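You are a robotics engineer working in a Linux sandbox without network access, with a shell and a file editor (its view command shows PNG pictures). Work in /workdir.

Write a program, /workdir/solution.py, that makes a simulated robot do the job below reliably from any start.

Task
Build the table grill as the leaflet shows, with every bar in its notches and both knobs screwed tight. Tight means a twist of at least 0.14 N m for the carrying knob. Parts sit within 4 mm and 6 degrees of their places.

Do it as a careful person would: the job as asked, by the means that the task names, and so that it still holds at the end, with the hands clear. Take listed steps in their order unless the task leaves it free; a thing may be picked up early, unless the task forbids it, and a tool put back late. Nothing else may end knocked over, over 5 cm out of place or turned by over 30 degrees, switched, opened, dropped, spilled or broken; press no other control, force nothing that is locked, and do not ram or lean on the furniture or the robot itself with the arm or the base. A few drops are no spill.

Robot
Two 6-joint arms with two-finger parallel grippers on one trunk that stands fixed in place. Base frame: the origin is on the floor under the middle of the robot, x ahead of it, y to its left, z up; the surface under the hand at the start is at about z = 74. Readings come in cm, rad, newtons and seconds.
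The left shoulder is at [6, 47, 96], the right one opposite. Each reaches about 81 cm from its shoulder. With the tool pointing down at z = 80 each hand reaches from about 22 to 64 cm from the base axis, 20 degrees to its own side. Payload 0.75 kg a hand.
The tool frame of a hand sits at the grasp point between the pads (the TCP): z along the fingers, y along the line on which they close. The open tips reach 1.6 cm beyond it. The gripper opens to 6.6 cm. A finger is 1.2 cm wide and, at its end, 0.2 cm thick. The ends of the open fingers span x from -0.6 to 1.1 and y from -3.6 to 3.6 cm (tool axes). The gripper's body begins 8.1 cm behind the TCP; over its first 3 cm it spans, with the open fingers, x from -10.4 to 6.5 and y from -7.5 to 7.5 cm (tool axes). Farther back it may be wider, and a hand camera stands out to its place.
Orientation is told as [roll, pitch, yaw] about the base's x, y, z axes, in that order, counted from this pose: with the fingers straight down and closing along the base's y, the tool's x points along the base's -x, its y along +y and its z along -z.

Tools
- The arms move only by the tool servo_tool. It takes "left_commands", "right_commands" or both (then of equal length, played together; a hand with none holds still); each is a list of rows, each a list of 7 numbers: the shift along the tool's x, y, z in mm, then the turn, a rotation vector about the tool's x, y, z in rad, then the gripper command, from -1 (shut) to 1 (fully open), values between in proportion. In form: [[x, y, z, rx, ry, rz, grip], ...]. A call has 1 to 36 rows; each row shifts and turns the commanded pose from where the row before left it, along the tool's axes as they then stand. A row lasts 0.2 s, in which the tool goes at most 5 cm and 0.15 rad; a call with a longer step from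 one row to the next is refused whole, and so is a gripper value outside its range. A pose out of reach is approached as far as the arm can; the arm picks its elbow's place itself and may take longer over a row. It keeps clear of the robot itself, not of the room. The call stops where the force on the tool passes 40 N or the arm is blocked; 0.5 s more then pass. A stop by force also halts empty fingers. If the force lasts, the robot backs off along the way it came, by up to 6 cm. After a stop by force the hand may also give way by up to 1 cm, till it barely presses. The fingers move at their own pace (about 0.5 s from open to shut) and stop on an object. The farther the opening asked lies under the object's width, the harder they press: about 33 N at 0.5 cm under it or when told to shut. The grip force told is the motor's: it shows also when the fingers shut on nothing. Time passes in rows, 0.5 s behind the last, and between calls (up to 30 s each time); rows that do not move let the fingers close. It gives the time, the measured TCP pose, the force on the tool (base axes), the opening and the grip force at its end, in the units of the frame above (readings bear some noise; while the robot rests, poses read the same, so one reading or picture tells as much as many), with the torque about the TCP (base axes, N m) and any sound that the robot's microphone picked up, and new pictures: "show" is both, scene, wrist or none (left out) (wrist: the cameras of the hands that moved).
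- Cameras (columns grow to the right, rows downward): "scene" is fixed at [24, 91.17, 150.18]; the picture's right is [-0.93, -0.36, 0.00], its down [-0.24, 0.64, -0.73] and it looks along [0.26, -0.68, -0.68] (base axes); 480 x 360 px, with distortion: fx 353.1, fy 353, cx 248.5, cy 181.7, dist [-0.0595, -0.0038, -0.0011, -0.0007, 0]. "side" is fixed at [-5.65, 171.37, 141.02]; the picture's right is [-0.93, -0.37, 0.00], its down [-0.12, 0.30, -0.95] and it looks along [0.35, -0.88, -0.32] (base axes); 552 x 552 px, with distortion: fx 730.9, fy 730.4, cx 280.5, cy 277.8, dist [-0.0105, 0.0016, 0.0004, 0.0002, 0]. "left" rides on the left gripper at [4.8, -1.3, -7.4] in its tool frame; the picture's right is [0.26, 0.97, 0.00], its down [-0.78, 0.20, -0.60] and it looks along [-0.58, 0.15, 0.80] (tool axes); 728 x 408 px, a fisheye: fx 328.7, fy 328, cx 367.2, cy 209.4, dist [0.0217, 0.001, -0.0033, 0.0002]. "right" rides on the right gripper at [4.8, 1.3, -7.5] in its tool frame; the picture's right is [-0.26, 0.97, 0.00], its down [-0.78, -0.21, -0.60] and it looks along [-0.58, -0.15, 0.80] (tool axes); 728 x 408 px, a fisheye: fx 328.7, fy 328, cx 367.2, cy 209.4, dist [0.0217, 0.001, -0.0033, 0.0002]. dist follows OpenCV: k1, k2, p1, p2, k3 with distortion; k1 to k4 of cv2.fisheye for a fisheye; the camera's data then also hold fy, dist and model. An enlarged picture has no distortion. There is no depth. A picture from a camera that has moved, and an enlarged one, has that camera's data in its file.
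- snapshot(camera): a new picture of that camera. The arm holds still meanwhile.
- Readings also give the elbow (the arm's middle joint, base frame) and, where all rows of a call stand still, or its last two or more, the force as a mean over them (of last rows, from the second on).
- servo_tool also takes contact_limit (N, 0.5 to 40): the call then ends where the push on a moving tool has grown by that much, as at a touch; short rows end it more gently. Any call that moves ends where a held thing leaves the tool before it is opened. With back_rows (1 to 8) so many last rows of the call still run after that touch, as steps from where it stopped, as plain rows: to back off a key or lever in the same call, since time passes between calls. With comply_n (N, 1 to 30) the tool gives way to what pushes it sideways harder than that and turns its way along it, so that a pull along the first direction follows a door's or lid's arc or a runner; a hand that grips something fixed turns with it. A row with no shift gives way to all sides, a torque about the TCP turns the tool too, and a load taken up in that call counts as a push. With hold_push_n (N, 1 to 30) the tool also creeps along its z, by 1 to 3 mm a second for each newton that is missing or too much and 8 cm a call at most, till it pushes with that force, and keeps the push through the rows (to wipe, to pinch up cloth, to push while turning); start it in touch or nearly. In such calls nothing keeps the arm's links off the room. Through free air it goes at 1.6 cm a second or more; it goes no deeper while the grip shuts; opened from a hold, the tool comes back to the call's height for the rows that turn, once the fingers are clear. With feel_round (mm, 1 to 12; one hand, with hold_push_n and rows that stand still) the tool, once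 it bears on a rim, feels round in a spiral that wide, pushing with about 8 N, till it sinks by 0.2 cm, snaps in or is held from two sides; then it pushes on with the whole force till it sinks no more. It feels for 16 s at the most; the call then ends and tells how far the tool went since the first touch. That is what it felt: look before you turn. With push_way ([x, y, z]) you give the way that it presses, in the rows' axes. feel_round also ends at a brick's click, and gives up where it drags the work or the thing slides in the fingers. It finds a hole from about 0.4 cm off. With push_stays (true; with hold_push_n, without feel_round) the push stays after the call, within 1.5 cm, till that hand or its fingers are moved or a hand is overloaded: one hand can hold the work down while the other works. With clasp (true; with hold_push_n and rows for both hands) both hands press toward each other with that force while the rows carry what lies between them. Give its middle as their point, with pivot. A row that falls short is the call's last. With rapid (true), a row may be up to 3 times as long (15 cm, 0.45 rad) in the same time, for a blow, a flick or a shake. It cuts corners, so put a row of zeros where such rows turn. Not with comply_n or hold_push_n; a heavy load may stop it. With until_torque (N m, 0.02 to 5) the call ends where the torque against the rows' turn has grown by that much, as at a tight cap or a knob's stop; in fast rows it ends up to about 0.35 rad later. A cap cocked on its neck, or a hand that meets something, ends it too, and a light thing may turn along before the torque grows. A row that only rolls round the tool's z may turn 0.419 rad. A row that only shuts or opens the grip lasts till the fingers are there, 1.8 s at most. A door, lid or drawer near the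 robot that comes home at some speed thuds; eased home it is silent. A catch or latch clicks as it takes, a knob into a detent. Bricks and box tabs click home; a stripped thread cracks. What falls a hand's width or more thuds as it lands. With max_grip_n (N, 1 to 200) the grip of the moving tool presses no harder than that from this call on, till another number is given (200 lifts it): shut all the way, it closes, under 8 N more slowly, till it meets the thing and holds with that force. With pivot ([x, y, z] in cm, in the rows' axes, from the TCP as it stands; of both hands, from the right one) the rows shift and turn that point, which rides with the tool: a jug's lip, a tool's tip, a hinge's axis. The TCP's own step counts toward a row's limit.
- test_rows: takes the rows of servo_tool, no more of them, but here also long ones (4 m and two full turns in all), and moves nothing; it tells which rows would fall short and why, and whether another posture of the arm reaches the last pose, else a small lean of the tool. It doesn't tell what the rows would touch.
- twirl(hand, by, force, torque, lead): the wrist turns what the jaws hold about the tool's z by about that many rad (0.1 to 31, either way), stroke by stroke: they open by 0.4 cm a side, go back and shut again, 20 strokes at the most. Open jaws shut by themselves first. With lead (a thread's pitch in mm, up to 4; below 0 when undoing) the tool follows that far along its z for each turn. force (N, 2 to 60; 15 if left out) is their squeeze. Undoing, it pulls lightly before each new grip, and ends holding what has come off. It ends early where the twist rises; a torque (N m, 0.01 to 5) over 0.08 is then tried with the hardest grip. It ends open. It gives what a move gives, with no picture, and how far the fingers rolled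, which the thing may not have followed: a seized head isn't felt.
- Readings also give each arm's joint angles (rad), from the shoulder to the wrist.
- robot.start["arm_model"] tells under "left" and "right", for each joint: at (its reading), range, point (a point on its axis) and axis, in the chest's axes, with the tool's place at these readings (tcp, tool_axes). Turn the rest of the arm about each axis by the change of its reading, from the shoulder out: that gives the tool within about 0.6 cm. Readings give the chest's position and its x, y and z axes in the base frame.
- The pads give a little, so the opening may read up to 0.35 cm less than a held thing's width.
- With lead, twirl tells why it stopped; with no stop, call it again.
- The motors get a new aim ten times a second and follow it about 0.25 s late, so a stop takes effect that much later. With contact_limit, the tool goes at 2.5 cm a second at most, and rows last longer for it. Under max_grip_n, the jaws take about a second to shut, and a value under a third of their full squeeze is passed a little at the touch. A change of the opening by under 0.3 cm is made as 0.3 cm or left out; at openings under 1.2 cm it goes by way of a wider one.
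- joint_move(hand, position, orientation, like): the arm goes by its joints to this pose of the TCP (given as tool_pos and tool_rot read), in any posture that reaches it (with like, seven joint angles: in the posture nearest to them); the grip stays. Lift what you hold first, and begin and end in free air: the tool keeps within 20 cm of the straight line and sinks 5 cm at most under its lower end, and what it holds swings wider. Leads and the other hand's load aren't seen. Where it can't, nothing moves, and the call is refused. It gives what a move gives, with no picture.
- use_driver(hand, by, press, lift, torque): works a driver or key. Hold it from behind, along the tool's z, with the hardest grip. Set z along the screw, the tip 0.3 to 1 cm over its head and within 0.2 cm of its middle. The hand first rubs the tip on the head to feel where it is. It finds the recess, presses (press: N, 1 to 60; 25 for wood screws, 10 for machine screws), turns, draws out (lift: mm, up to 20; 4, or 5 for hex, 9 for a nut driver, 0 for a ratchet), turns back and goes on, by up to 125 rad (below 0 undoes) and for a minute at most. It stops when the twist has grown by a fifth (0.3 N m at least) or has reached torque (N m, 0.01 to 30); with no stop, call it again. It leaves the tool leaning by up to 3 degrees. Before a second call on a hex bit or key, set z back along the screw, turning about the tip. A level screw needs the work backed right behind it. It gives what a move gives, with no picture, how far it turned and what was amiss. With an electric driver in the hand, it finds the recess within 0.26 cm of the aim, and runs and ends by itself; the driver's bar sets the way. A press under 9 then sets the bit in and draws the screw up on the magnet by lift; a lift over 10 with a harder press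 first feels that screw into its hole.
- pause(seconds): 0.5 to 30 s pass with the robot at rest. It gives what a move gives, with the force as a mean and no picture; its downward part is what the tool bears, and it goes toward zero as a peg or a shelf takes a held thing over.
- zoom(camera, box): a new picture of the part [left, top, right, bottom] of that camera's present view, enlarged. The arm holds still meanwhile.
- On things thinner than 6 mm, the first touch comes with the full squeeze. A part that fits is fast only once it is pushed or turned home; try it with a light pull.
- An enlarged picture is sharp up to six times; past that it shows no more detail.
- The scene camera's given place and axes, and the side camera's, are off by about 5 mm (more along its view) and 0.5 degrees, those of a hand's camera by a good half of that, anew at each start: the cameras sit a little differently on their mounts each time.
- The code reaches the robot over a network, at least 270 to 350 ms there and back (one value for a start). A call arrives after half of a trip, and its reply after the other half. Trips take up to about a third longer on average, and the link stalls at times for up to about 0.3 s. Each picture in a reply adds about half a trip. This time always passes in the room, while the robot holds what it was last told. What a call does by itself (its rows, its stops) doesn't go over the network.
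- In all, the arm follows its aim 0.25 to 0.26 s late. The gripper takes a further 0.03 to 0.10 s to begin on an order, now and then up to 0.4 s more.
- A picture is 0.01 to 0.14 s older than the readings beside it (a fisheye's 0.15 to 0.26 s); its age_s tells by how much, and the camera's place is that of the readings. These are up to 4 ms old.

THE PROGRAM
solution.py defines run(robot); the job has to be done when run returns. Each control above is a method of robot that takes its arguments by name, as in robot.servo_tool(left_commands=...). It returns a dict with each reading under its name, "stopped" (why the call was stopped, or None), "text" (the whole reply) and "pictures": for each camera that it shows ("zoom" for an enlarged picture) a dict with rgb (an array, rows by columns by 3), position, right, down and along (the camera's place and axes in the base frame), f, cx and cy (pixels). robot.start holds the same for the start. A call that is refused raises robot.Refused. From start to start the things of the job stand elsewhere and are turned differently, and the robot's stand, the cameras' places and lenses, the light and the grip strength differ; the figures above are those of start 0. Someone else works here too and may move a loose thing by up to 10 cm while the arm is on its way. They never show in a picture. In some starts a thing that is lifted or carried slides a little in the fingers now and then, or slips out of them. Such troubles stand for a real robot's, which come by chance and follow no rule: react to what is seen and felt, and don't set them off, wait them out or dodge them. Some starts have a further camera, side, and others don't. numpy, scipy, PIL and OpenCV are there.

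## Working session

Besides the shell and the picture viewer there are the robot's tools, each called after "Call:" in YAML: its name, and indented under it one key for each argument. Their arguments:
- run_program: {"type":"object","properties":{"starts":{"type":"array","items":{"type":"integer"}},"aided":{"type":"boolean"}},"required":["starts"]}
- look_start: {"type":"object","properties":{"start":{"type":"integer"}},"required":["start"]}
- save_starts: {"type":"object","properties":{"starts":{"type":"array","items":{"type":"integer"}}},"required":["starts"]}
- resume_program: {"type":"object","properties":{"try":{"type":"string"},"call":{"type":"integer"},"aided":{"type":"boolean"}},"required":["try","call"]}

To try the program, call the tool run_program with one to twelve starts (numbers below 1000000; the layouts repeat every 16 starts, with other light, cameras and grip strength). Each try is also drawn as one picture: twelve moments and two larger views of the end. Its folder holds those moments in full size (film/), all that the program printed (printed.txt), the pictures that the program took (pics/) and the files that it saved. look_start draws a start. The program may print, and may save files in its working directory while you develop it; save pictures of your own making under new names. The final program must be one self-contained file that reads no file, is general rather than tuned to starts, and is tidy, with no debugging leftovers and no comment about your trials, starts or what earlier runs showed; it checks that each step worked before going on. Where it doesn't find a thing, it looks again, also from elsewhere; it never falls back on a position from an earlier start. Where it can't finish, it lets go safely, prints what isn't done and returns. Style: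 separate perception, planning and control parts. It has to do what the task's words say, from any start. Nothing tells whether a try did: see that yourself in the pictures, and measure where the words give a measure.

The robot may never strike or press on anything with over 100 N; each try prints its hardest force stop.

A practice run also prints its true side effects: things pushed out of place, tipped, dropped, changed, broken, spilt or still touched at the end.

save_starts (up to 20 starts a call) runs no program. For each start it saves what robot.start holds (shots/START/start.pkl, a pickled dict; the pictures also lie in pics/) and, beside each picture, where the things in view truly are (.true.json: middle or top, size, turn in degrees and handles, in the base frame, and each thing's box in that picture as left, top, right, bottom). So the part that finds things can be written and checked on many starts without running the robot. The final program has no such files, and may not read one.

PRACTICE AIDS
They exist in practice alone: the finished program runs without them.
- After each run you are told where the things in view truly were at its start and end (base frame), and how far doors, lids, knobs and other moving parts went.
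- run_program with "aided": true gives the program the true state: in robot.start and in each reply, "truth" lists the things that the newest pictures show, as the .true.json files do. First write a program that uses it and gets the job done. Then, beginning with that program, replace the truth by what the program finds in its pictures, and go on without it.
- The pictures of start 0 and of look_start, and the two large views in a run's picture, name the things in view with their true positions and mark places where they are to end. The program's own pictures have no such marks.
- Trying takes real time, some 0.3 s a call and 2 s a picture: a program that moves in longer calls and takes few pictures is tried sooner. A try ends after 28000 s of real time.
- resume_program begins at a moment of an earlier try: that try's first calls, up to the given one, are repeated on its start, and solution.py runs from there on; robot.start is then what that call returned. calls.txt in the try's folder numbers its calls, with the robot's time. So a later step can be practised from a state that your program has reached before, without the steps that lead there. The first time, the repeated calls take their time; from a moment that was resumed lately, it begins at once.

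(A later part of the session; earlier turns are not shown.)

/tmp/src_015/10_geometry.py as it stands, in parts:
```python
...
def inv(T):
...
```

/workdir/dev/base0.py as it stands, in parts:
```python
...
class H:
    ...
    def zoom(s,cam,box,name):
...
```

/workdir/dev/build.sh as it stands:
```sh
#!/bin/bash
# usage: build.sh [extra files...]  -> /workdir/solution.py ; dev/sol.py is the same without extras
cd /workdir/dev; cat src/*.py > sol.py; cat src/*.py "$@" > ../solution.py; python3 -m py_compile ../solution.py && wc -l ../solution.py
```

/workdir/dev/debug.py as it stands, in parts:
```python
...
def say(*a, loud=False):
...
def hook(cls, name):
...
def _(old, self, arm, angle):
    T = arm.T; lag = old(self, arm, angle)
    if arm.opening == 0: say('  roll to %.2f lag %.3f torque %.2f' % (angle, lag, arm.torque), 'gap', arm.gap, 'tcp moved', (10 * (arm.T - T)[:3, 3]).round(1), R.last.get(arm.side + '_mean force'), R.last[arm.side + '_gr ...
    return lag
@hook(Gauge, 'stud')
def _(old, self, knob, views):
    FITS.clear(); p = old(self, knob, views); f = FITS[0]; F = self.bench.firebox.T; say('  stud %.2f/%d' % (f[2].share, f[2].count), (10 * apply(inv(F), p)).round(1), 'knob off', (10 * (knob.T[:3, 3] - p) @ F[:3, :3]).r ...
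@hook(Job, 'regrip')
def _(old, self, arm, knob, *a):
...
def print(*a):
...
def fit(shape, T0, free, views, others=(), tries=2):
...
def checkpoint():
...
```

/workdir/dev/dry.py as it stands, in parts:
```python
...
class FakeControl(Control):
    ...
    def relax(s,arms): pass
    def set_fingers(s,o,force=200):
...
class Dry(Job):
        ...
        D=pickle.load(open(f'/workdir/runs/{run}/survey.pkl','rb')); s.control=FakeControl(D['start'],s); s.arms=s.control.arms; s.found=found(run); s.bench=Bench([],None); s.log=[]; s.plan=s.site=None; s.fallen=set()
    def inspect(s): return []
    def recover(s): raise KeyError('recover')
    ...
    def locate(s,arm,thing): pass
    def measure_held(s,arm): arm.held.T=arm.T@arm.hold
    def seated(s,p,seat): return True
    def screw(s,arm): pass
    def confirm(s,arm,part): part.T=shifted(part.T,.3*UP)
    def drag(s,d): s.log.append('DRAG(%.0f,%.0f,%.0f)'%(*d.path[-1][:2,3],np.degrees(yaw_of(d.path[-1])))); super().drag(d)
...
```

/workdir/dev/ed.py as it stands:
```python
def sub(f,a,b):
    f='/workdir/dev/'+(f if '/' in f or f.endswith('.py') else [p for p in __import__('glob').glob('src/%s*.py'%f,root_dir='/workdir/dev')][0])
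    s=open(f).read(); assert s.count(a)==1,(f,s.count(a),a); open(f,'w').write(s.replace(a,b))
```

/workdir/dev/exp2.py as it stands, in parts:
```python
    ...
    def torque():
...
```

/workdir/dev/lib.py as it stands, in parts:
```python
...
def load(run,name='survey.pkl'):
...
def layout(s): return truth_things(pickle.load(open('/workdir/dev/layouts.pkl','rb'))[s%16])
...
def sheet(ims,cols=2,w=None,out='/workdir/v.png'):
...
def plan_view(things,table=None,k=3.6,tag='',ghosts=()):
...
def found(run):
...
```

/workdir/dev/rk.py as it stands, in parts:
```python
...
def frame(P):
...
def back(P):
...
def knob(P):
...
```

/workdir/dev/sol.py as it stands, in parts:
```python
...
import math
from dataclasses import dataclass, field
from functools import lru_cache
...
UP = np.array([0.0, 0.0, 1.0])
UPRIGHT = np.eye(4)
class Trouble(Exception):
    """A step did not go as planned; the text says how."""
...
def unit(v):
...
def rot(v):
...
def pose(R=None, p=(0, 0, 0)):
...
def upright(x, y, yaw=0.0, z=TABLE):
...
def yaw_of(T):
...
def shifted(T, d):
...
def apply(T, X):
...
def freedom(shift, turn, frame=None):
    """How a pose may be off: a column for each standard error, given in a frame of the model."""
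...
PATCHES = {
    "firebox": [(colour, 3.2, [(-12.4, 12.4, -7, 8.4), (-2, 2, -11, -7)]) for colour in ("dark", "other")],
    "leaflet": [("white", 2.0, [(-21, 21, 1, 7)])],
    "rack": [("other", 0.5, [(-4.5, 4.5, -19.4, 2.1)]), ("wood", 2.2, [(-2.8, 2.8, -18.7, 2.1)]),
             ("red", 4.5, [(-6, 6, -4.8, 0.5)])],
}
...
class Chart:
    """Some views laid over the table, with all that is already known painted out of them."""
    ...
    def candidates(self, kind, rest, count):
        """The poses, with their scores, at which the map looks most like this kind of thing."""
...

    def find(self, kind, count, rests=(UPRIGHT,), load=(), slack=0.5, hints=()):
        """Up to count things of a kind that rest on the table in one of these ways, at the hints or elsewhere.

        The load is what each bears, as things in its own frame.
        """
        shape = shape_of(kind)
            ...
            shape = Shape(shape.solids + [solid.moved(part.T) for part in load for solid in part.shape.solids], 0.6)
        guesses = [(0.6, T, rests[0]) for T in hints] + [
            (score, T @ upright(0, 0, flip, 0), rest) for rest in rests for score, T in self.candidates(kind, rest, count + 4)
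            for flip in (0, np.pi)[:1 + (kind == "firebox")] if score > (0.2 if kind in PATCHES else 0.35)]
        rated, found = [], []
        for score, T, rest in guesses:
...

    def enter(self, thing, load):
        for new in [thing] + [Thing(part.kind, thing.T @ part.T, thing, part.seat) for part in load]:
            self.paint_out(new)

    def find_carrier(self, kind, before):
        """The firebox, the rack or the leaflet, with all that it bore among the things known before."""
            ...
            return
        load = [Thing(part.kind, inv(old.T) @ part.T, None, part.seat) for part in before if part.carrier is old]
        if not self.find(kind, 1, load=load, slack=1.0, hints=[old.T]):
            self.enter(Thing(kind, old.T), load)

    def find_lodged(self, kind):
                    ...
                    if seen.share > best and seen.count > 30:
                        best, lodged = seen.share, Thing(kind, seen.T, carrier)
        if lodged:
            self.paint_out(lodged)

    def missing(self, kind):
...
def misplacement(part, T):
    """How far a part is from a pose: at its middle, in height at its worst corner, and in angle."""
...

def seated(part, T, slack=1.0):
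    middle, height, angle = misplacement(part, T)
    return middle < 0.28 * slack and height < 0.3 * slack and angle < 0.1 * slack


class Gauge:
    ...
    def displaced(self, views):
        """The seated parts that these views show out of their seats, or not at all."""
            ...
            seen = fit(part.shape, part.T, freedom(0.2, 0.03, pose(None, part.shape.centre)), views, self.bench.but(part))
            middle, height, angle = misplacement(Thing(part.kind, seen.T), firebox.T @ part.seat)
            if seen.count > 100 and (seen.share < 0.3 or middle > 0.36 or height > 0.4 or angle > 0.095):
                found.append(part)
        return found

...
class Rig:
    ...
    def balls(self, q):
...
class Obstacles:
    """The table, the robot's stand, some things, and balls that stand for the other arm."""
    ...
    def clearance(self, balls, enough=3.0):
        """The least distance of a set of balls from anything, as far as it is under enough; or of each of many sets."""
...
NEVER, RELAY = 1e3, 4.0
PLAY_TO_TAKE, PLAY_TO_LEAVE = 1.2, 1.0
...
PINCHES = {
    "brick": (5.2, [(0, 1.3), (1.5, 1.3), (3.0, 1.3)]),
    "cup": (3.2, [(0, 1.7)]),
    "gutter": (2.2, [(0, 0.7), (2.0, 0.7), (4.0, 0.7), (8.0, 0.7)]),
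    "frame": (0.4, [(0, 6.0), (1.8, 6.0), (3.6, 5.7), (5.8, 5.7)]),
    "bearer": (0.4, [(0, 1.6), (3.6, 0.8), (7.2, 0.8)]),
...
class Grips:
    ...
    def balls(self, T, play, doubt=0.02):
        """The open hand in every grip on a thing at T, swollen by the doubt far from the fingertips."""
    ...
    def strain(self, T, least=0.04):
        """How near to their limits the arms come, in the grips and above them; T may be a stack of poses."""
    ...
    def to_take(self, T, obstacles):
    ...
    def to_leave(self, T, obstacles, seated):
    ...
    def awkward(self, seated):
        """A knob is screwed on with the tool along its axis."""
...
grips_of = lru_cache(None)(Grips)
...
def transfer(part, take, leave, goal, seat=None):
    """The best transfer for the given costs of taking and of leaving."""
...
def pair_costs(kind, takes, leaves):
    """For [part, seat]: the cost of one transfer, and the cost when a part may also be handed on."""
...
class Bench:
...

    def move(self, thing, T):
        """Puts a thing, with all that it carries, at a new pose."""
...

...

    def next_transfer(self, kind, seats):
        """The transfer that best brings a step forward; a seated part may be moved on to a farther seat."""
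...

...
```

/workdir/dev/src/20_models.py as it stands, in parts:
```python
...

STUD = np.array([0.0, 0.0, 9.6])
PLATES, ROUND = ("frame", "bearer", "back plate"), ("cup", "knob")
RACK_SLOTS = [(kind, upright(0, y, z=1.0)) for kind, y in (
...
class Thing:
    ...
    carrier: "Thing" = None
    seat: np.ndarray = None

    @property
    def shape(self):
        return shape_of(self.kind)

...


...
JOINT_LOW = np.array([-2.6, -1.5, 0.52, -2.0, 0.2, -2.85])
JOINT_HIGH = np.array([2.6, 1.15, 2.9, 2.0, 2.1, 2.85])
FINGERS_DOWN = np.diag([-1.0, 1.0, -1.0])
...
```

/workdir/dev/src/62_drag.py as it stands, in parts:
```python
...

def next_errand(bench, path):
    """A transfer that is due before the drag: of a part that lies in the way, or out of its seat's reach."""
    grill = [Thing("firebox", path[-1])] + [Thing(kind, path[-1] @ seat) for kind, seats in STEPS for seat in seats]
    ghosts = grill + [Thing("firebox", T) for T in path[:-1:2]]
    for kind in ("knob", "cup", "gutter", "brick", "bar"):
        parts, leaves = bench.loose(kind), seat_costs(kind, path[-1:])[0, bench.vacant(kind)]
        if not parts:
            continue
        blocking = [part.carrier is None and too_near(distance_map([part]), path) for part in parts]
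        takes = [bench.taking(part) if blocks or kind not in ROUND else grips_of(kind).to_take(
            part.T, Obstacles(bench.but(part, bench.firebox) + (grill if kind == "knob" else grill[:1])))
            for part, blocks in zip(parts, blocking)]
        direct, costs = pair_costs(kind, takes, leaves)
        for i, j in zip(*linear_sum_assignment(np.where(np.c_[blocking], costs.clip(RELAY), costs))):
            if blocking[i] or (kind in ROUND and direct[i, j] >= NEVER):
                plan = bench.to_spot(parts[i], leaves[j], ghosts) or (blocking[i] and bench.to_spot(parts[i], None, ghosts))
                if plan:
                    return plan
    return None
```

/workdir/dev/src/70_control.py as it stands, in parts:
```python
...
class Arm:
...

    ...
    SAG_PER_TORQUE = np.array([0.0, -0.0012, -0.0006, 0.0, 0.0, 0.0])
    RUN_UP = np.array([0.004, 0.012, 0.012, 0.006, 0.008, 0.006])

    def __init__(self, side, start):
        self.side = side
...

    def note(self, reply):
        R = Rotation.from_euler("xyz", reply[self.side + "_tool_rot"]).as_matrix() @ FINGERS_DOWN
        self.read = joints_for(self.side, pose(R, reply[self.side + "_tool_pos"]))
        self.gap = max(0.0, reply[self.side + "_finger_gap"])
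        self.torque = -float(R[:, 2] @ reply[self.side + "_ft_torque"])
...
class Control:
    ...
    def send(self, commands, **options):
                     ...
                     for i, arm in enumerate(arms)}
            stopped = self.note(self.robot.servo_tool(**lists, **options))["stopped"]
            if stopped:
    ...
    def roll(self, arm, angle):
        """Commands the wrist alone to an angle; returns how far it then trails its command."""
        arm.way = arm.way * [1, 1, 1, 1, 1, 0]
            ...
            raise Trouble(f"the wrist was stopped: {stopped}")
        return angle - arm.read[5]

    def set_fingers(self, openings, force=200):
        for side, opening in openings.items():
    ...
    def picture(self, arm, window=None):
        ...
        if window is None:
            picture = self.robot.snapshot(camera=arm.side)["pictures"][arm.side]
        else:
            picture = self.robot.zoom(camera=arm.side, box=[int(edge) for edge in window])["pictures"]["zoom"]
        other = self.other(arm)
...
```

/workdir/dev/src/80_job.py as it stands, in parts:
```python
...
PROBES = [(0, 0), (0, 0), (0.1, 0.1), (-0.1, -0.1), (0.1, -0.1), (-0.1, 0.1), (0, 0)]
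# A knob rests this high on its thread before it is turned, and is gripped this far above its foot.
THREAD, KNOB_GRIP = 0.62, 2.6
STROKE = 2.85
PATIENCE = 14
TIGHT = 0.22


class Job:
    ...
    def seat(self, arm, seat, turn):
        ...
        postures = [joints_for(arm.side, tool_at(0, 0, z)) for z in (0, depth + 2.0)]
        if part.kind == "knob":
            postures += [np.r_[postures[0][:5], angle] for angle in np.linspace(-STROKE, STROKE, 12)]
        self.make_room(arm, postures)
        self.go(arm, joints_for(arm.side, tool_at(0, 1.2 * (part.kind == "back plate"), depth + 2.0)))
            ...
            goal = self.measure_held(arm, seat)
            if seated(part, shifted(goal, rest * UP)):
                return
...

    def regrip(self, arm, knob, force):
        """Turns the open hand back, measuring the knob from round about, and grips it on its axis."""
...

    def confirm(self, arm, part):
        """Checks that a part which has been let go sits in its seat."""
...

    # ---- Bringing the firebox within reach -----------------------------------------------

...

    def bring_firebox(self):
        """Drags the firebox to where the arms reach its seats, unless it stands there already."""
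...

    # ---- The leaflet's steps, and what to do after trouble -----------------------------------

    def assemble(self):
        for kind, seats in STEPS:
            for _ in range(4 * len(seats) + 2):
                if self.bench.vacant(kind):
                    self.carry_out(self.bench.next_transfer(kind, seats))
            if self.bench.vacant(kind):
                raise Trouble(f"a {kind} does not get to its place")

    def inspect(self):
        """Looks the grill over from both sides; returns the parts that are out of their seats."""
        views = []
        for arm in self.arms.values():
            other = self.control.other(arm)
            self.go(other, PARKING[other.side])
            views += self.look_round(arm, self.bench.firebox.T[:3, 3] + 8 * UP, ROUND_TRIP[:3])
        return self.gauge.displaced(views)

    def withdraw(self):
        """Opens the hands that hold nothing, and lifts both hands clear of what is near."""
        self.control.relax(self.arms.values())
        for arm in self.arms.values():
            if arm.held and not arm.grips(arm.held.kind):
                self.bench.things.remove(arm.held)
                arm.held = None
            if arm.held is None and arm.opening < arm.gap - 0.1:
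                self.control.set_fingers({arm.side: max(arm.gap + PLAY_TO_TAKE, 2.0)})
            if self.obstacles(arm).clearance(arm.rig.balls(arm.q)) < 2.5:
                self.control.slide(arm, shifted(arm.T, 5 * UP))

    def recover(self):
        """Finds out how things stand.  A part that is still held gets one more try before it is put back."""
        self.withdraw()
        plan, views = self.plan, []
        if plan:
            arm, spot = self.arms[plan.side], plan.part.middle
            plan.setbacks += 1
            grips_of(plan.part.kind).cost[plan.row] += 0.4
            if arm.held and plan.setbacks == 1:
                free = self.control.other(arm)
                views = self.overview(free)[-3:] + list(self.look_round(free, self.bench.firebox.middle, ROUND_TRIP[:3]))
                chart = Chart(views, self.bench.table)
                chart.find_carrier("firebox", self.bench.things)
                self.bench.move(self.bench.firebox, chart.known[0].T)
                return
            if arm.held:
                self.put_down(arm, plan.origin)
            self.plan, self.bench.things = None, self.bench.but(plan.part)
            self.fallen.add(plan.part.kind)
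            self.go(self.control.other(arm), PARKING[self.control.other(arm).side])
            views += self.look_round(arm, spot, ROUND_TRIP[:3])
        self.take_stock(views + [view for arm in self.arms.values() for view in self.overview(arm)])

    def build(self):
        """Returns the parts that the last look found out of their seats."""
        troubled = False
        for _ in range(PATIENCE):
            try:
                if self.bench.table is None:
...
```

View /workdir/v.png

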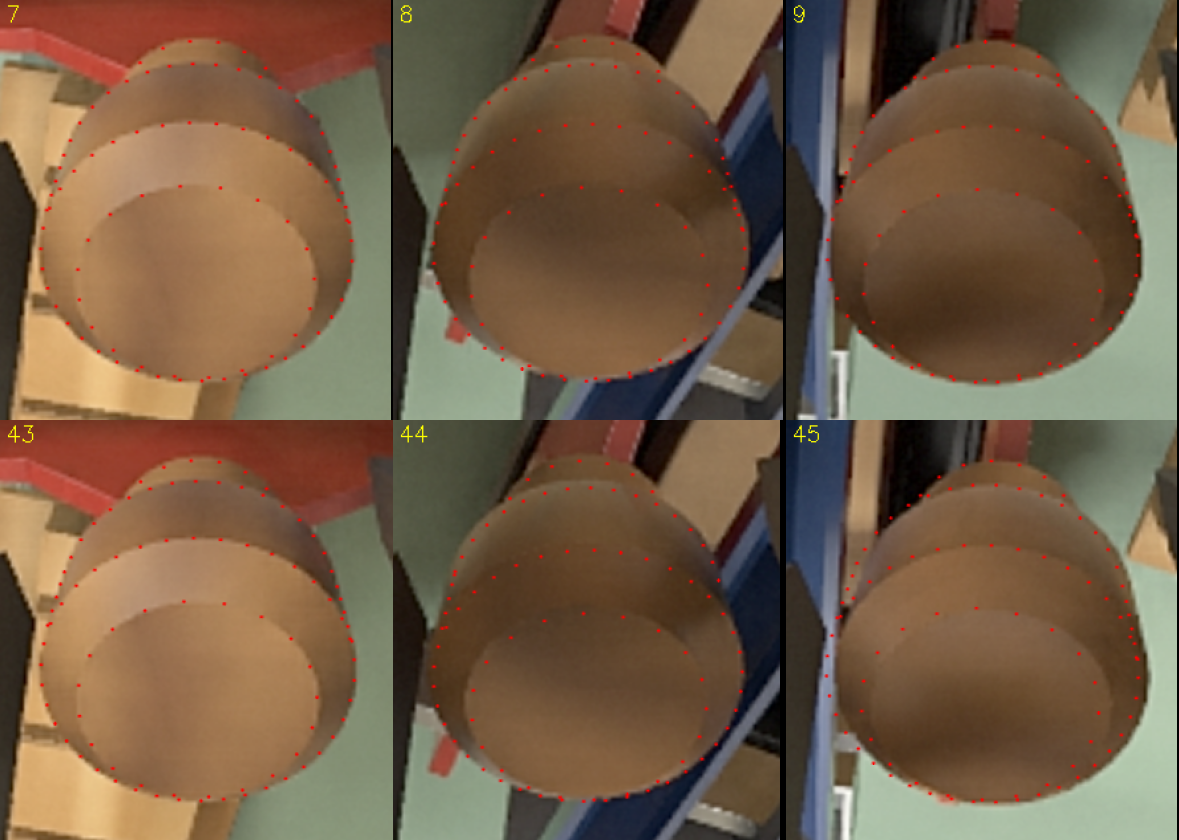

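```bash
cd /workdir/dev; export OMP_NUM_THREADS=1; cat > /tmp/e2.py <<'EOF'
import sys; sys.path.insert(0,'/workdir/dev')
from ed import sub
sub('10','from dataclasses import dataclass, field','from dataclasses import dataclass, field, replace')
sub('20','''    seat: np.ndarray = None

    @property
    def shape''','''    seat: np.ndarray = None
    tight: bool = False

    @property
    def shape''')
sub('20','''STUD = np.array([0.0, 0.0, 9.6])
''','''# The foot of a frame's stud, and how high above it a knob rests before it is turned.
STUD, THREAD = np.array([0.0, 0.0, 9.6]), 0.62
''')
sub('45','''def seated(part, T, slack=1.0):
''','''def seated(part, T, slack=1.0):
    """Whether a part is in a seat; a knob may be anywhere on its thread."""
    if part.kind == "knob":
        T = shifted(T, np.clip(part.T[2, 3] - T[2, 3], 0, THREAD) * UP)
''')
sub('45','''            middle, height, angle = misplacement(Thing(part.kind, seen.T), firebox.T @ part.seat)
            if seen.count > 100 and (seen.share < 0.3 or middle > 0.36 or height > 0.4 or angle > 0.095):
''','''            if seen.count > 100 and (seen.share < 0.3 or not seated(Thing(part.kind, seen.T), firebox.T @ part.seat, 1.3)):
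''')
sub('40','''        for new in [thing] + [Thing(part.kind, thing.T @ part.T, thing, part.seat) for part in load]:''','''        for new in [thing] + [replace(part, T=thing.T @ part.T, carrier=thing) for part in load]:''')
sub('40','''        load = [Thing(part.kind, inv(old.T) @ part.T, None, part.seat) for part in before if part.carrier is old]
        if not self.find(kind, 1, load=load, slack=1.0, hints=[old.T]):''','''        load = [replace(part, T=inv(old.T) @ part.T) for part in before if part.carrier is old]
        if not self.find(kind, 1, load=load, slack=1.0, last=old):''')
sub('40','''load=(), slack=0.5, hints=()):
        """Up to count things of a kind that rest on the table in one of these ways, at the hints or elsewhere.

        The load is what each bears, as things in its own frame.
''','''load=(), slack=0.5, last=None):
        """Up to count things of a kind that rest on the table in one of these ways.

        The load is what each bears, as things in its own frame.  One that has been seen before is
        sought at and round the place where it was last.
''')
sub('40','''        guesses = [(0.6, T, rests[0]) for T in hints] + [
            (score, T @ upright(0, 0, flip, 0), rest) for rest in rests for score, T in self.candidates(kind, rest, count + 4)
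            for flip in (0, np.pi)[:1 + (kind == "firebox")] if score > (0.2 if kind in PATCHES else 0.35)]
''','''        guesses = [(score, T @ upright(0, 0, flip, 0), rest) for rest in rests for score, T in self.candidates(kind, rest, count + 4)
                   for flip in (0, np.pi)[:1 + (kind == "firebox")] if score > (0.2 if kind in PATCHES else 0.35)]
        if last:
            guesses = [(0.6, last.T, UPRIGHT)] + [(score, T, rest) for score, T, rest in guesses
                                                  if np.linalg.norm((T - last.T)[:3, 3]) < 13 and T[:3, 0] @ last.T[:3, 0] > 0.5]
''')
sub('40','''                        best, lodged = seen.share, Thing(kind, seen.T, carrier)
''','''                        best, lodged = seen.share, Thing(kind, seen.T, carrier)
                        if carrier.kind == "firebox" and seated(lodged, carrier.T @ place):
                            lodged.seat = place
''')
sub('60','''    def next_transfer(self''','''    def grip_to_turn(self, knob):
        """The arm that best turns a seated knob, and its grip."""
        plan = transfer(knob, self.taking(knob) + grips_of("knob").awkward(True), self.taking(knob), knob.T)
        return plan.side, plan.grip

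    def next_transfer(self''')
# control: refusals become troubles
sub('70','''    def note(self, reply):
        for arm in self.arms.values():
            arm.note(reply)
''','''    def call(self, tool, **arguments):
        """Uses one of the robot's tools and notes the readings."""
        try:
            reply = getattr(self.robot, tool)(**arguments)
        except self.robot.Refused as refusal:
            raise Trouble(f"the robot refused a call: {refusal}") from refusal
        for arm in self.arms.values() if tool == "servo_tool" else ():
            arm.note(reply)
''')
sub('70','''self.note(self.robot.servo_tool(**lists, **options))["stopped"]''','''self.call("servo_tool", **lists, **options)["stopped"]''')
sub('70','''self.robot.snapshot(camera=arm.side)''','''self.call("snapshot", camera=arm.side)''')
sub('70','''self.robot.zoom(camera=arm.side, box''','''self.call("zoom", camera=arm.side, box''')
sub('70','''        """Commands the wrist alone to an angle; returns how far it then trails its command."""''','''        """Commands the wrist alone to an angle."""''')
sub('70','''        return angle - arm.read[5]

''','''
    def twist_tight(self, arm, torque):
        """Twists what the fingers hold, a little at a time; returns whether it stands up to this torque."""
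        felt = [0.0]
        while len(felt) < 30 and (len(felt) < 4 or max(felt[-2:]) > 0.3 * torque):
            self.roll(arm, arm.command[5] + max(0.003, (1.3 * torque - felt[-1]) / arm.WRIST_STIFFNESS))
            felt.append(arm.torque)
            if min(felt[-2:]) > torque:
                return True
        return np.mean(felt[-5:]) > 0.75 * torque

''')
sub('70','''    RUN_UP = np.array([0.004, 0.012, 0.012, 0.006, 0.008, 0.006])
''','''    RUN_UP = np.array([0.004, 0.012, 0.012, 0.006, 0.008, 0.006])
    WRIST_STIFFNESS = 15.0
''')
s=open('/workdir/dev/src/80_job.py').read()
s=s.replace('''# A knob rests this high on its thread before it is turned, and is gripped this far above its foot.
THREAD, KNOB_GRIP = 0.62, 2.6
STROKE = 2.85
PATIENCE = 14
TIGHT = 0.22
''','''# The wrist turns a knob from -STROKE to STROKE.  The torque of a tight knob, in N m, allows for the wrist's friction.
STROKE, TIGHT = 2.85, 0.27
# How many troubles in a row end the job.
PATIENCE = 5
''')
s=s.replace('''        if part.kind == "knob":
            postures += [np.r_[postures[0][:5], angle] for angle in np.linspace(-STROKE, STROKE, 12)]
''','').replace("if seated(part, shifted(goal, rest * UP)):","if seated(part, goal):")
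a=s.index('    def regrip('); b=s.index('    def confirm(')
s=s[:a]+s[b:]
s=s.replace('''            if part.kind == "knob":
                self.screw(arm, part)
''','')
s=s.replace('''    # ---- Bringing the firebox within reach''','''    # ---- Screwing ----------------------------------------------------------------------

    def wind_back(self, arm, knob, height):
        """Turns the open hand back, measuring the knob from round about, and sets it on the knob's axis."""
        self.control.set_fingers({arm.side: PINCHES["knob"][0] + PLAY_TO_TAKE})
        views = []
        for angle in (0.7 * STROKE, 0.0, -STROKE):
            self.control.roll(arm, angle)
            views.append(self.control.picture(arm))
        seen = fit(knob.shape, knob.T, freedom(0.15, 0.01), views, self.bench.but(knob))
        if seen.share > 0.2:
            knob.T = seen.T
        q = joints_for(arm.side, pose(FINGERS_DOWN, knob.T[:3, 3] + height * UP))
        T = tool_pose(arm.side, np.r_[q[:5], arm.q[5]])
        if np.linalg.norm((arm.T - T)[:3, 3] * [1, 1, 0.3]) > 0.13:
            self.control.aim(arm, T, 0.07)
        self.control.relax([arm])

    def screw(self, knob):
        """Runs a knob down its thread in a light grip, which slips at the end, and tightens it in a firm one."""
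        side, grip = self.bench.grip_to_turn(knob)
        arm, q = self.arms[side], joints_for(side, knob.T @ grip)
        self.make_room(arm, [np.r_[q[:5], angle] for angle in np.linspace(-STROKE, STROKE, 12)])
        self.reach_for(arm, knob, grip, PINCHES["knob"][0])
        self.control.relax([arm])
        for stroke in range(13):
            self.wind_back(arm, knob, grip[2, 3])
            if (knob.T - self.bench.firebox.T @ knob.seat)[2, 3] < 0.3:
                self.control.set_fingers({side: 0.0})
                knob.tight = arm.grips("knob") and self.control.twist_tight(arm, TIGHT)
                if knob.tight:
                    self.let_go(arm, knob)
                    return
            self.control.set_fingers({side: 0.0}, max(7.0, 2.0 * stroke - 7.0))
            if not arm.grips("knob"):
                raise Trouble("the fingers missed the knob")
            self.control.roll(arm, STROKE)
        raise Trouble("the knob does not get tight")

    # ---- Bringing the firebox within reach''')
a=s.index('    def assemble(');b=s.index('    def inspect(')
s=s[:a]+'''    def assemble(self):
        for kind, seats in STEPS:
            for _ in range(4 * len(seats) + 2):
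                if kind == "knob" and self.bench.slack_knobs():
                    self.screw(self.bench.slack_knobs()[0])
                elif self.bench.vacant(kind):
                    self.carry_out(self.bench.next_transfer(kind, seats))
                else:
                    break
            else:
                raise Trouble(f"a {kind} does not get to its place")

'''+s[b:]
a=s.index('    def inspect(');b=s.index('    def withdraw(')
s=s[:a]+'''    def inspect(self):
        """Looks the grill over from both sides and forgets the parts that are out of their seats; returns the views."""
        views = []
        for arm in self.arms.values():
            other = self.control.other(arm)
            self.go(other, PARKING[other.side])
            views += self.look_round(arm, self.bench.firebox.T[:3, 3] + 8 * UP, ROUND_TRIP[:3])
        for part in self.gauge.displaced(views):
            self.forget(part)
        return views

    def forget(self, part):
        self.bench.things = self.bench.but(part)
        self.fallen.add(part.kind)

'''+s[b:]
a=s.index('    def withdraw(')
s=s[:a]+'''    def withdraw(self):
        """Opens the hands that hold nothing, and lifts both hands clear of what is near."""
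        self.control.relax(self.arms.values())
        for arm in self.arms.values():
            if arm.held and not arm.grips(arm.held.kind):
                self.forget(arm.held)
                arm.held = None
            if arm.held is None and arm.opening < WIDE_OPEN and (arm.opening == 0 or arm.opening < arm.gap - 0.1):
                self.control.set_fingers({arm.side: max(arm.gap + PLAY_TO_TAKE, 2.0)})
            if self.obstacles(arm).clearance(arm.rig.balls(arm.q)) < 2.5:
                self.control.slide(arm, shifted(arm.T, 5 * UP))

    def find_firebox(self, views):
        chart = Chart(views, self.bench.table)
        chart.find_carrier("firebox", self.bench.things)
        self.bench.move(self.bench.firebox, chart.known[0].T)

    def recover(self):
        """Finds out how things stand.  A part that is still held gets one more try before it is put back."""
        self.withdraw()
        plan, views = self.plan, []
        if plan:
            arm, spot = self.arms[plan.side], plan.part.middle
            plan.setbacks += 1
            grips_of(plan.part.kind).cost[plan.row] += 0.4
            if arm.held and plan.setbacks == 1:
                free = self.control.other(arm)
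                self.find_firebox(self.overview(free)[-3:] + list(self.look_round(free, self.bench.firebox.middle, ROUND_TRIP[:3])))
                return
            if arm.held:
                self.put_down(arm, plan.origin)
            self.plan = None
            self.forget(plan.part)
            self.go(self.control.other(arm), PARKING[self.control.other(arm).side])
            views += self.look_round(arm, spot, ROUND_TRIP[:3])
        views += [view for arm in self.arms.values() for view in self.overview(arm)]
        if self.bench.progress():
            self.find_firebox(views)
            views += self.inspect()
        self.take_stock(views)

    def build(self):
        """Works on after each trouble, until the grill is done or too many come without any progress."""
        troubles, progress = 0, 0
        while troubles < PATIENCE:
            try:
                if self.bench.table is None:
                    self.survey()
                elif troubles:
                    self.recover()
                if self.plan:
                    self.deliver(self.plan)
                self.bring_firebox()
                self.assemble()
                self.inspect()
                if not self.bench.undone():
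                    return
                raise Trouble("a part is out of its seat")
            except (Trouble, np.linalg.LinAlgError) as trouble:
                print(f"Trouble: {trouble}.")
                troubles = 1 if self.bench.progress() > progress else troubles + 1
                progress = max(progress, self.bench.progress())

    def finish(self):
        """Lets go and takes the hands clear."""
        for _ in range(3):
            try:
                self.withdraw()
                for arm in self.arms.values():
                    if arm.held:
                        self.put_down(arm, self.plan.origin)
                    self.go(arm, PARKING[arm.side])
                return
            except Trouble as trouble:
                print(f"Trouble: {trouble}.")


def run(robot):
    work(Job(robot))


def work(job):
    job.build()
    job.finish()
    undone = job.bench.undone()
    print("Not done: " + ", ".join(undone) + "." if undone else "The grill is built.")
'''
open('/workdir/dev/src/80_job.py','w').write(s)
sub('60','''    def move(self, thing, T):''','''    def slack_knobs(self):
        return [knob for knob in self.all("knob") if knob.seat is not None and not knob.tight]

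    def progress(self):
        return sum((thing.seat is not None) + thing.tight for thing in self.things)

    def undone(self):
        """What is still to be done, in words."""
        return ([f"{len(self.vacant(kind))} x {kind} not in place" for kind, _ in STEPS if self.vacant(kind)]
                + ["a knob not tight" for _ in self.slack_knobs()])

    def move(self, thing, T):''')
sub('debug.py','''    T = arm.T; lag = old(self, arm, angle)
''','''    T = arm.T; old(self, arm, angle); lag = angle - arm.read[5]
''')
sub('debug.py','''    return lag
''','')
sub('debug.py',"@hook(Job, 'regrip')","@hook(Job, 'screw')\ndef _(old, self, knob):\n    checkpoint(); say('== screw'); old(self, knob)\n@hook(Job, 'wind_back')")
sub('dry.py','def inspect(s): return []','def inspect(s): pass')
sub('dry.py','''    def measure_held(s,arm): arm.held.T=arm.T@arm.hold
    def seated(s,p,seat): return True
    def screw(s,arm): pass
''','''    def measure_held(s,arm,seat): arm.held.T=arm.T@arm.hold; return s.bench.firebox.T@seat
    def screw(s,k):
        side,grip=s.bench.grip_to_turn(k); s.reach_for(s.arms[side],k,grip,3.0); s.let_go(s.arms[side],k); k.tight=True
''')
sub('dry.py',"part.T=shifted(part.T,.3*UP)","part.T=shifted(part.T,.2*UP)")
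EOF
python3 /tmp/e2.py; ./build.sh debug.py; time python3 dry.py 2>&1 | cut -c1-330
```

```text
2412 ../solution.py
start3 ok 19s way 5573 kno*L10/1 DRAG(38,0,-81) briL0/0 briL20/0 briR10/0 briL20/0 cupR10/0 gutR10/0 fraR0/0 fraR40/4 beaR10/4 beaR0/0 barL10/0 barL10/2 barL0/0 barL40/0 barL0/2 barR30/2 bacR30/0 knoR0/0 knoL0/0
start4 ok 21s way 6155 kno*L20/1 kno*R10/0 bri*R30/2 DRAG(38,-6,-95) briL0/0 briR0/0 briL20/2 cupL10/0 gutR0/2 fraR30/2 fraR0/0 beaR0/0 beaR0/0 barL20/0 barL20/2 barL10/2 barL30/2 barR0/0 barL20/0 barR10/2 barL10/0 bacR10/0 knoL0/0 knoR0/0
start16 ok 17s way 5427 cup*L10/0 DRAG(38,2,-75) briL10/0 briR10/2 briL10/0 briL0/0 cupL0/0 gutR10/0 fraR10/2 fraR30/4 beaR20/4 beaR0/0 barL10/0 barL20/0 barL30/2 barL10/0 barR10/2 barL10/0 barL10/2 bacR30/3 knoR0/0 knoL0/0
start17 ok 24s way 5759 kno*R0/0 bri*R10/0 DRAG(34,-8,179) briR10/0 briL10/2 briL20/2 cupR20/0 gutR10/2 fraR10/2 fraR0/0 beaR0/0 beaR0/0 barL10/2 barL10/0 barL10/2 barL20/0 barL20/2 barL30/2 bacR0/0 knoR0/0 knoR0/0
start18 ok 26s way 6706 kno*L20/0 kno*R10/0 cup*R10/0 DRAG(34,-6,-93) briL0/0 briR0/0 briL10/0 briL20/3 cupR10/0 gutR10/0 fraR20/0 fraR0/0 beaR0/0 beaR0/0 barL10/0 barL0/2 barL20/0 barL30/0 barR0/0 barL10/0 barR0/2 barL10/0 bacR0/0 knoL0/0 knoR0/0
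start19 ok 18s way 5446 kno*L10/1 DRAG(34,-2,-81) briL0/0 briR10/2 briL10/0 briL10/0 cupR10/0 gutR0/0 fraR30/0 fraR0/0 beaR0/0 beaR0/0 barR30/2 barL40/0 barL20/0 barL10/0 barL0/0 barL10/2 bacR10/0 knoL0/0 knoR0/0
start21 ok 21s way 6048 kno*R10/1 kno*L10/0 cup*L10/0 DRAG(38,0,-80) briL0/0 briR20/2 briL0/0 briL10/0 cupL10/0 gutR20/2 fraR10/2 fraR30/4 beaR10/4 beaR0/0 barL20/0 barL20/0 barL0/0 barL40/0 barL20/2 barR10/2 barL10/0 bacR20/3 knoR0/0 knoL0/0
start23 ok 18s way 5140 kno*L10/1 kno*R20/0 DRAG(34,2,-77) briL20/2 briL10/0 briL0/0 cupL10/0 gutR10/0 fraR0/0 fraR30/4 beaR10/4 beaR0/0 barL0/0 barL0/0 barL20/0 barL0/0 barR10/2 barL0/0 barL10/2 bacR20/3 knoR0/0 knoL0/0
Trouble: there is no room to look before gripping.
start24 TROUBLE 'recover' ['recover'] 29s way 4745 kno*R10/0 cup*R10/0 DRAG(36,-12,-167) briR20/3 briL20/2 briL30/2 cupR10/0 gutR10/0 fraR10/2 fraR0/0 beaR0/0 beaR0/0 barL30/2 barL30/2 barL30/0 barL20/2 barL20/2 barL20/2 bacR0/0 knoR0/0
start25 ok 26s way 6109 kno*L50/0 cup*R10/0 DRAG(34,-4,-91) briL0/0 briR10/0 briL0/0 briL10/2 cupR10/0 gutR10/2 fraR20/4 fraR0/0 beaR0/0 beaR0/0 barL10/0 barL10/0 barL10/2 barL20/0 barL40/0 barR0/2 barL0/0 bacR10/0 knoL0/0 knoR0/0
Trouble: there is no room to look before gripping.
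start26 TROUBLE 'recover' ['recover'] 26s way 5097 kno*R10/0 kno*R10/0 cup*R10/0 DRAG(36,-10,-177) briL30/3 briL10/2 briL20/2 cupR10/0 gutR10/0 fraR10/2 fraR0/0 beaR0/0 beaR0/0 barL10/2 barL20/0 barL20/2 barL20/2 barL30/2 barL40/2 bacR0/0 knoR0/0
Trouble: no arm can bring a bar to its place.
start27 TROUBLE 'recover' ['recover'] 21s way 4588 kno*L20/0 cup*R0/0 bri*L10/0 DRAG(38,-6,-94) briL10/0 briR10/2 briL10/0 briL20/2 cupR0/0 gutR10/2 fraR30/2 fraR0/0 beaR0/0 beaR0/0 barL10/0 barL10/2 barL20/2 barL30/2
   joint room -0.07 right seat
   joint room -0.07 right seat
start30 ok 17s way 6081 kno*L10/0 kno*R20/1 DRAG(38,2,-74) briL10/0 briR10/2 briL10/0 briL0/0 cupR0/0 gutR10/2 fraR10/2 fraR40/2 fraR10/2 beaR20/4 beaR0/0 barL10/0 barL10/0 barL30/2 barL10/0 barR10/2 barL10/0 barL10/2 bacR30/3 knoR0/0 knoL0/0
Trouble: there is no room to look before gripping.
start31 TROUBLE 'recover' ['recover'] 19s way 4903 kno*R10/0 cup*R10/0 DRAG(36,-6,-14) briL30/3 briL10/0 briL20/2 cupR10/0 gutR10/0 fraR10/2 fraR0/0 beaR0/0 beaR0/0 barL40/2 barL30/2 barL20/0 barL10/2 barL10/0 barL10/2 bacR20/0 knoR0/0
real	5m2.736s
user	4m55.803s
sys	0m6.595s
```

```bash
cd /workdir/dev; export OMP_NUM_THREADS=1; python3 - <<'EOF'
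from ed import sub
sub('55','''    for back, up in ((8, 3), (8, 6), (10, 0), (4, 6), (12, 6), (4, 3)):
        q = joints_for(side, shifted(T, up * UP - back * T[:3, 2]))
''','''    inward = np.cross(UP, unit(SHOULDERS[side] - T[:3, 3]))
    for lean, (back, up) in itertools.product((0.0, 0.3), ((8, 3), (8, 6), (10, 0), (4, 6), (12, 6), (4, 3), (0, 4.4))):
        R = rot(lean * inward) @ T[:3, :3]
        q = joints_for(side, pose(R, T[:3, 3] + up * UP - back * R[:, 2]))
''')
sub('55','''    for lean, (back, up) in itertools.product((0.0, 0.3), ((8, 3), (8, 6), (10, 0), (4, 6), (12, 6), (4, 3), (0, 4.4))):''',
'''    for (back, up), lean in itertools.product(((8, 3), (8, 6), (10, 0), (4, 6), (12, 6), (4, 3), (0, 4.4)), (0.0, 0.25)):''')
EOF
./build.sh debug.py; cat > /tmp/d27.py <<'EOF'
import sys; sys.path.insert(0,'/workdir/dev')
from dry import *
j=Dry('011_start27'); im0=plan_view([Thing(t.kind,t.T) for t in j.found[0]],j.found[1],k=5)
try: j.build()
except KeyError: pass
b=j.bench; sheet([im0,plan_view(b.things,b.table,k=5)],2)
for p in b.all('bar'): print(p.T[:2,3],'%.0f'%np.degrees(yaw_of(p.T)),p.seat is not None,b.taking(p).min((1,2)),grips_of('bar').strain(p.T).min((1,2)))
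print(b.vacant('bar'))
for seat in dict(STEPS)['bar']: print(grips_of('bar').to_leave(b.firebox.T@seat,Obstacles(b.but(b.occupant(seat))),True).min((1,2)))
EOF
python3 /tmp/d27.py
```

```text
2414 ../solution.py
Trouble: no arm can bring a bar to its place.
[61.77  6.58] 6 False [1000.17 1000.17] [   1.59 1000.  ]
[38.13 -4.2 ] 176 True [1.1  0.65] [0.36 0.25]
[37.87 -7.8 ] -4 True [1.74 0.57] [0.5  0.22]
[72.02 33.16] 115 False [1000.17 1000.17] [1000. 1000.]
[38.64  2.98] -4 True [0.81 1.17] [0.24 0.4 ]
[38.38 -0.61] -4 True [0.8  0.77] [0.28 0.3 ]
[4, 5]
[0.52 0.7 ]
[0.57 0.59]
[0.66 0.52]
[0.84 0.48]
[1.5  0.45]
[1000.14    0.39]
```

View /workdir/v.png

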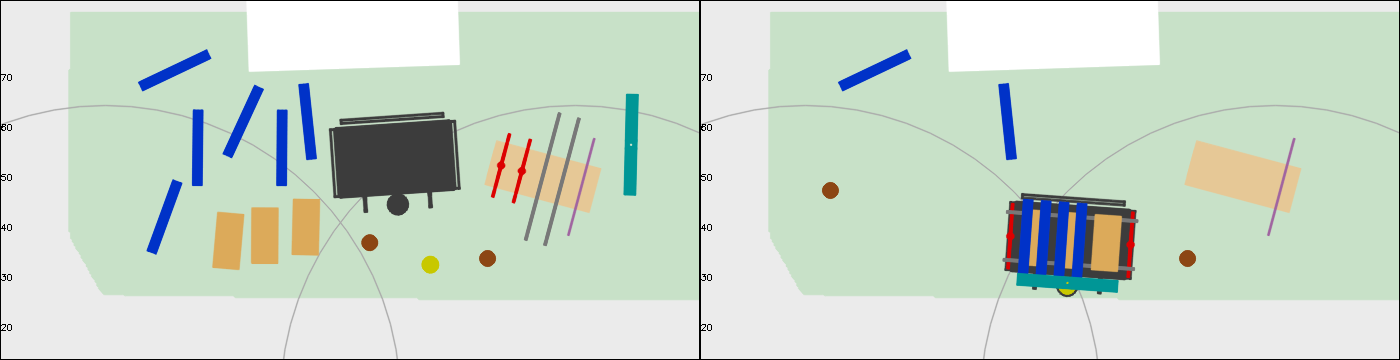

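```bash
cd /workdir/dev; export OMP_NUM_THREADS=1; cat > /tmp/d28.py <<'EOF'
import sys; sys.path.insert(0,'/workdir/dev')
from lib import *
g=grips_of('bar')
T=upright(72.02,33.16,np.radians(115))
tools=T@g.poses
for lift in (0,4.5):
    q=joints_for('left',shifted(tools,lift*UP)); r=joint_room(q)
    i,j=np.unravel_index(r.argmax(),r.shape); print(lift,r.max(),q[i,j],g.cost[i],apply(g.poses[i,j],FINGERTIP),np.degrees(np.arccos(-tools[i,j,2,2])), np.linalg.norm(tools[i,j,:3,3]-20*tools[i,j,:3,2]-SHOULDERS['left']))
for s in range(16):
    L=layout(s); out=[]
    for t in L:
        if t.kind in('bar','brick','gutter','cup','frame','bearer'):
            gg=grips_of(t.kind); c=(gg.cost[:,None]+gg.strain(t.T)).min()
            if c>1.5: out.append('%s(%.0f,%.0f,%.0f):%.1f'%(t.kind,*t.T[:2,3],np.degrees(yaw_of(t.T)),c))
    print(s,*out)
EOF
python3 /tmp/d28.py
```

```text
0 -0.0040153388510393295 [ 0.08  1.15  0.81 -0.77  1.05 -1.57] 2.2645275995260192 [6.3 0.  0.9] 40.00000000000001 57.77004459718803
4.5 0.08474408828800128 [ 0.08  1.07  0.83 -0.74  1.1  -1.62] 2.2645275995260192 [6.3 0.  0.9] 40.00000000000001 57.77004459718803
0
1
2
3 bar(56,-8,-85):2.6
4
5
6
7
8
9
10
11 bar(71,34,-64):6.0 bar(61,7,7):3.6
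12
13
14
15
```

```bash
cd /workdir/dev; export OMP_NUM_THREADS=1; python3 - <<'EOF'
from lib import *
D=pickle.load(open('/workdir/runs/011_start27/survey.pkl','rb')); st=D['start']
m=st['arm_model']['left']
print(type(m), m.keys() if isinstance(m,dict) else '')
for j in (m['joints'] if isinstance(m,dict) and 'joints' in m else m): print(j)
print(Arm('left',st).read, st['left_joint angles'])
EOF
```

```text
<class 'dict'> dict_keys(['at', 'range', 'point', 'axis', 'slides', 'tcp', 'tool_axes'])
at
range
point
axis
slides
tcp
tool_axes
[-1.05  0.28  1.11  0.    1.77 -1.05] [1.051, 0.281, 0.0, 1.112, 0.0, 1.766, 1.049]
```

```bash
cd /workdir/dev; export OMP_NUM_THREADS=1; python3 - <<'EOF'
from lib import *
D=pickle.load(open('/workdir/runs/011_start27/survey.pkl','rb')); st=D['start']
m=st['arm_model']['left']
for k in m: print(k,m[k])
EOF
```

```text
at [1.05051, 0.28013, 0.0, 1.11108, 0.0, 1.76627, 1.04964]
range [[-3.05433, 3.05433], [-1.81514, 1.22173], [0.0, 0.0], [0.03491, 3.10669], [-3.05433, 3.05433], [-1.8326, 2.19911], [-3.05433, 3.05433]]
point [[6.0, 47.0, -4.81], [6.0, 47.0, 0.0], [6.0, 47.0, 0.0], [12.97, 34.84, 27.18], [22.75, 17.76, 30.75], [27.64, 9.23, 32.54], [27.56, 9.37, 22.07]]
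axis [[0.0, 0.0, -1.0], [0.8677, 0.4971, 0.0], [0.0, 0.0, 0.0], [0.8677, 0.4971, 0.0], [-0.4892, 0.8537, -0.1785], [0.8677, 0.4972, 0.0001], [0.0079, -0.0139, 0.9999]]
slides [False, False, False, False, False, False, False]
tcp [27.49, 9.5, 12.57]
tool_axes [[-1.0, -0.0001, 0.0071], [0.0, 0.9999, 0.0139], [-0.0071, 0.0139, -0.9999]]
```

```bash
cd /workdir/dev; export OMP_NUM_THREADS=1; python3 - <<'EOF'
from ed import sub
sub('20','JOINT_HIGH = np.array([2.6, 1.15, 2.9, 2.0, 2.1, 2.85])','JOINT_HIGH = np.array([2.6, 1.21, 2.9, 2.0, 2.1, 2.85])')
s=open('src/62_drag.py').read()
a=s.index('def next_errand')
s=s[:a]+'''def next_errand(bench, path):
    """A transfer that is due before the building: of a part that lies in the firebox's way, or will be out of reach."""
    kinds = [kind for kind, _ in STEPS]
    grill = [Thing("firebox", path[-1])] + [Thing(kind, path[-1] @ seat) for kind, seats in STEPS for seat in seats]
    ghosts = grill + [Thing("firebox", T) for T in path[:-1:2]]
    for kind in ("knob", "cup", "gutter", "brick", "bar"):
        parts, leaves = bench.loose(kind), seat_costs(kind, path[-1:])[0, bench.vacant(kind)]
        if not parts:
            continue
        built = ["firebox"] + kinds[:kinds.index(kind) + 1]
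        by_then = Obstacles([thing for thing in grill if thing.kind in built] + [thing for thing in bench.things if thing.kind not in built])
        blocking = [part.carrier is None and too_near(distance_map([part]), path) for part in parts]
        takes = [bench.taking(part) if blocks else grips_of(kind).to_take(part.T, by_then) for part, blocks in zip(parts, blocking)]
        direct, costs = pair_costs(kind, takes, leaves)
        for i, j in zip(*linear_sum_assignment(np.where(np.c_[blocking], costs.clip(RELAY), costs))):
            if blocking[i] or takes[i].min() >= NEVER or (kind in ROUND and direct[i, j] >= NEVER):
                plan = bench.to_spot(parts[i], leaves[j], ghosts) or (blocking[i] and bench.to_spot(parts[i], None, ghosts))
                if plan:
                    return plan
    return None
'''
open('src/62_drag.py','w').write(s)
s=open('src/80_job.py').read()
a=s.index('    def bring_firebox'); b=s.index("    # ---- The leaflet's steps")
s=s[:a]+'''    def run_errands(self, path):
        for _ in range(8):
            errand = next_errand(self.bench, path)
            if errand is None:
                return
            self.carry_out(errand)

    def bring_firebox(self):
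        """Drags the firebox to where the arms reach its seats, unless it stands there already."""
        if self.site is not None and np.abs(self.bench.firebox.T - self.site)[:2, 3].max() < 1.5:
            return
        for _ in range(3):
            drag = plan_drag(self.bench)
            if drag is None:
                break
            self.run_errands(drag.path)
            self.drag(drag)
        self.run_errands(self.bench.firebox.T[None])
        self.site = self.bench.firebox.T

'''+s[b:]
open('src/80_job.py','w').write(s)
EOF
./build.sh debug.py; (python3 dry.py 011_start27 011_start24 011_start26 010_start3 011_start3 2>&1 | cut -c1-330) & python3 dry.py 011_start31 011_start30 011_start25 2>&1 | cut -c1-330; wait; ls -d ../runs/01[01]*
```

```text
2419 ../solution.py
start31 ok 21s way 5310 kno*R10/0 cup*R10/0 DRAG(36,-6,-14) briL30/3 briL0/0 briL20/2 cupR10/0 gutR10/0 fraR10/2 fraR0/0 beaR0/0 beaR0/0 barL40/2 barL30/2 barL20/2 barL10/2 barL10/0 barL10/2 bacR20/0 knoR0/0 knoR0/0
start30 ok 16s way 5372 kno*L10/0 kno*R20/1 DRAG(38,4,-74) briL20/2 briL10/0 briL0/0 cupR10/0 gutR10/0 fraR10/2 fraR50/2 beaR20/4 beaR0/0 barL10/0 barL20/0 barL0/0 barR10/2 barL10/0 barL10/0 barL10/2 bacR40/3 knoR0/0 knoL0/0
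start25 ok 29s way 5619 kno*R10/0 cup*R10/0 DRAG(36,-8,-11) briL30/3 briL10/0 briL20/2 cupR10/0 gutR10/2 fraR10/2 fraR0/0 beaR0/0 beaR0/0 barL10/2 barL10/2 barL20/0 barL20/2 barL30/2 barR10/2 barL20/0 bacR10/0 knoR0/0 knoR0/0
start27 ok 25s way 6186 kno*L20/0 cup*R0/0 bri*R30/3 DRAG(38,-6,-94) bar*L30/6 briL0/0 briR10/0 briL20/2 cupR0/0 gutR10/2 fraR30/2 fraR0/0 beaR0/0 beaR0/0 barL10/0 barL10/2 barL20/2 barL30/2 barL40/6 barR30/2 bacR10/0 knoL0/0 knoR0/0
start24 ok 32s way 5059 kno*R10/0 cup*R10/0 DRAG(36,-12,-167) briR20/2 briL20/2 briL30/2 cupR10/0 gutR0/0 fraR10/2 fraR0/0 beaR0/0 beaR0/0 barL30/2 barL30/2 barL30/0 barL30/0 barL20/2 barL20/2 bacR0/0 knoR0/0 knoR0/0
start26 ok 29s way 5375 kno*R10/0 kno*R0/0 cup*R10/0 DRAG(36,-10,-177) briL30/2 briL10/2 briL20/2 cupR10/0 gutR10/0 fraR10/2 fraR0/0 beaR0/0 beaR0/0 barL10/2 barL20/0 barL20/2 barL20/2 barL30/2 barL40/2 bacR0/0 knoR0/0 knoR0/0
start3 ok 19s way 5650 kno*L10/1 DRAG(38,0,-81) briL0/0 briR10/3 briL10/0 briL10/0 cupR10/0 gutR0/0 fraR0/0 fraR40/2 beaR10/4 beaR0/0 barL10/0 barL20/0 barL0/0 barL40/0 barR30/2 barL0/2 bacR30/0 knoR0/0 knoL0/0
Traceback (most recent call last):
  File "/workdir/dev/dry.py", line 34, in <module>
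    t0=time.time(); j=Dry(run)
                      ~~~^^^^^
  File "/workdir/dev/dry.py", line 17, in __init__
    D=pickle.load(open(f'/workdir/runs/{run}/survey.pkl','rb')); s.control=FakeControl(D['start'],s); s.arms=s.control.arms; s.found=found(run); s.bench=Bench([],None); s.log=[]; s.plan=s.site=None; s.fallen=set()
                  ~~~~^^^^^^^^^^^^^^^^^^^^^^^^^^^^^^^^^^^^^^^^
FileNotFoundError: [Errno 2] No such file or directory: '/workdir/runs/011_start3/survey.pkl'
../runs/010_start3
../runs/010_start4
../runs/011_start16
../runs/011_start17
../runs/011_start18
../runs/011_start19
../runs/011_start21
../runs/011_start23
../runs/011_start24
../runs/011_start25
../runs/011_start26
../runs/011_start27
../runs/011_start30
../runs/011_start31
```

```bash
cd /workdir/dev; printf '\nPATIENCE = 3\n' > pat.py; ./build.sh debug.py pat.py; free -m
```

```text
2421 ../solution.py
               total        used        free      shared  buff/cache   available
Mem:            3984         343        3629          13         237        3641
Swap:              0           0           0
```

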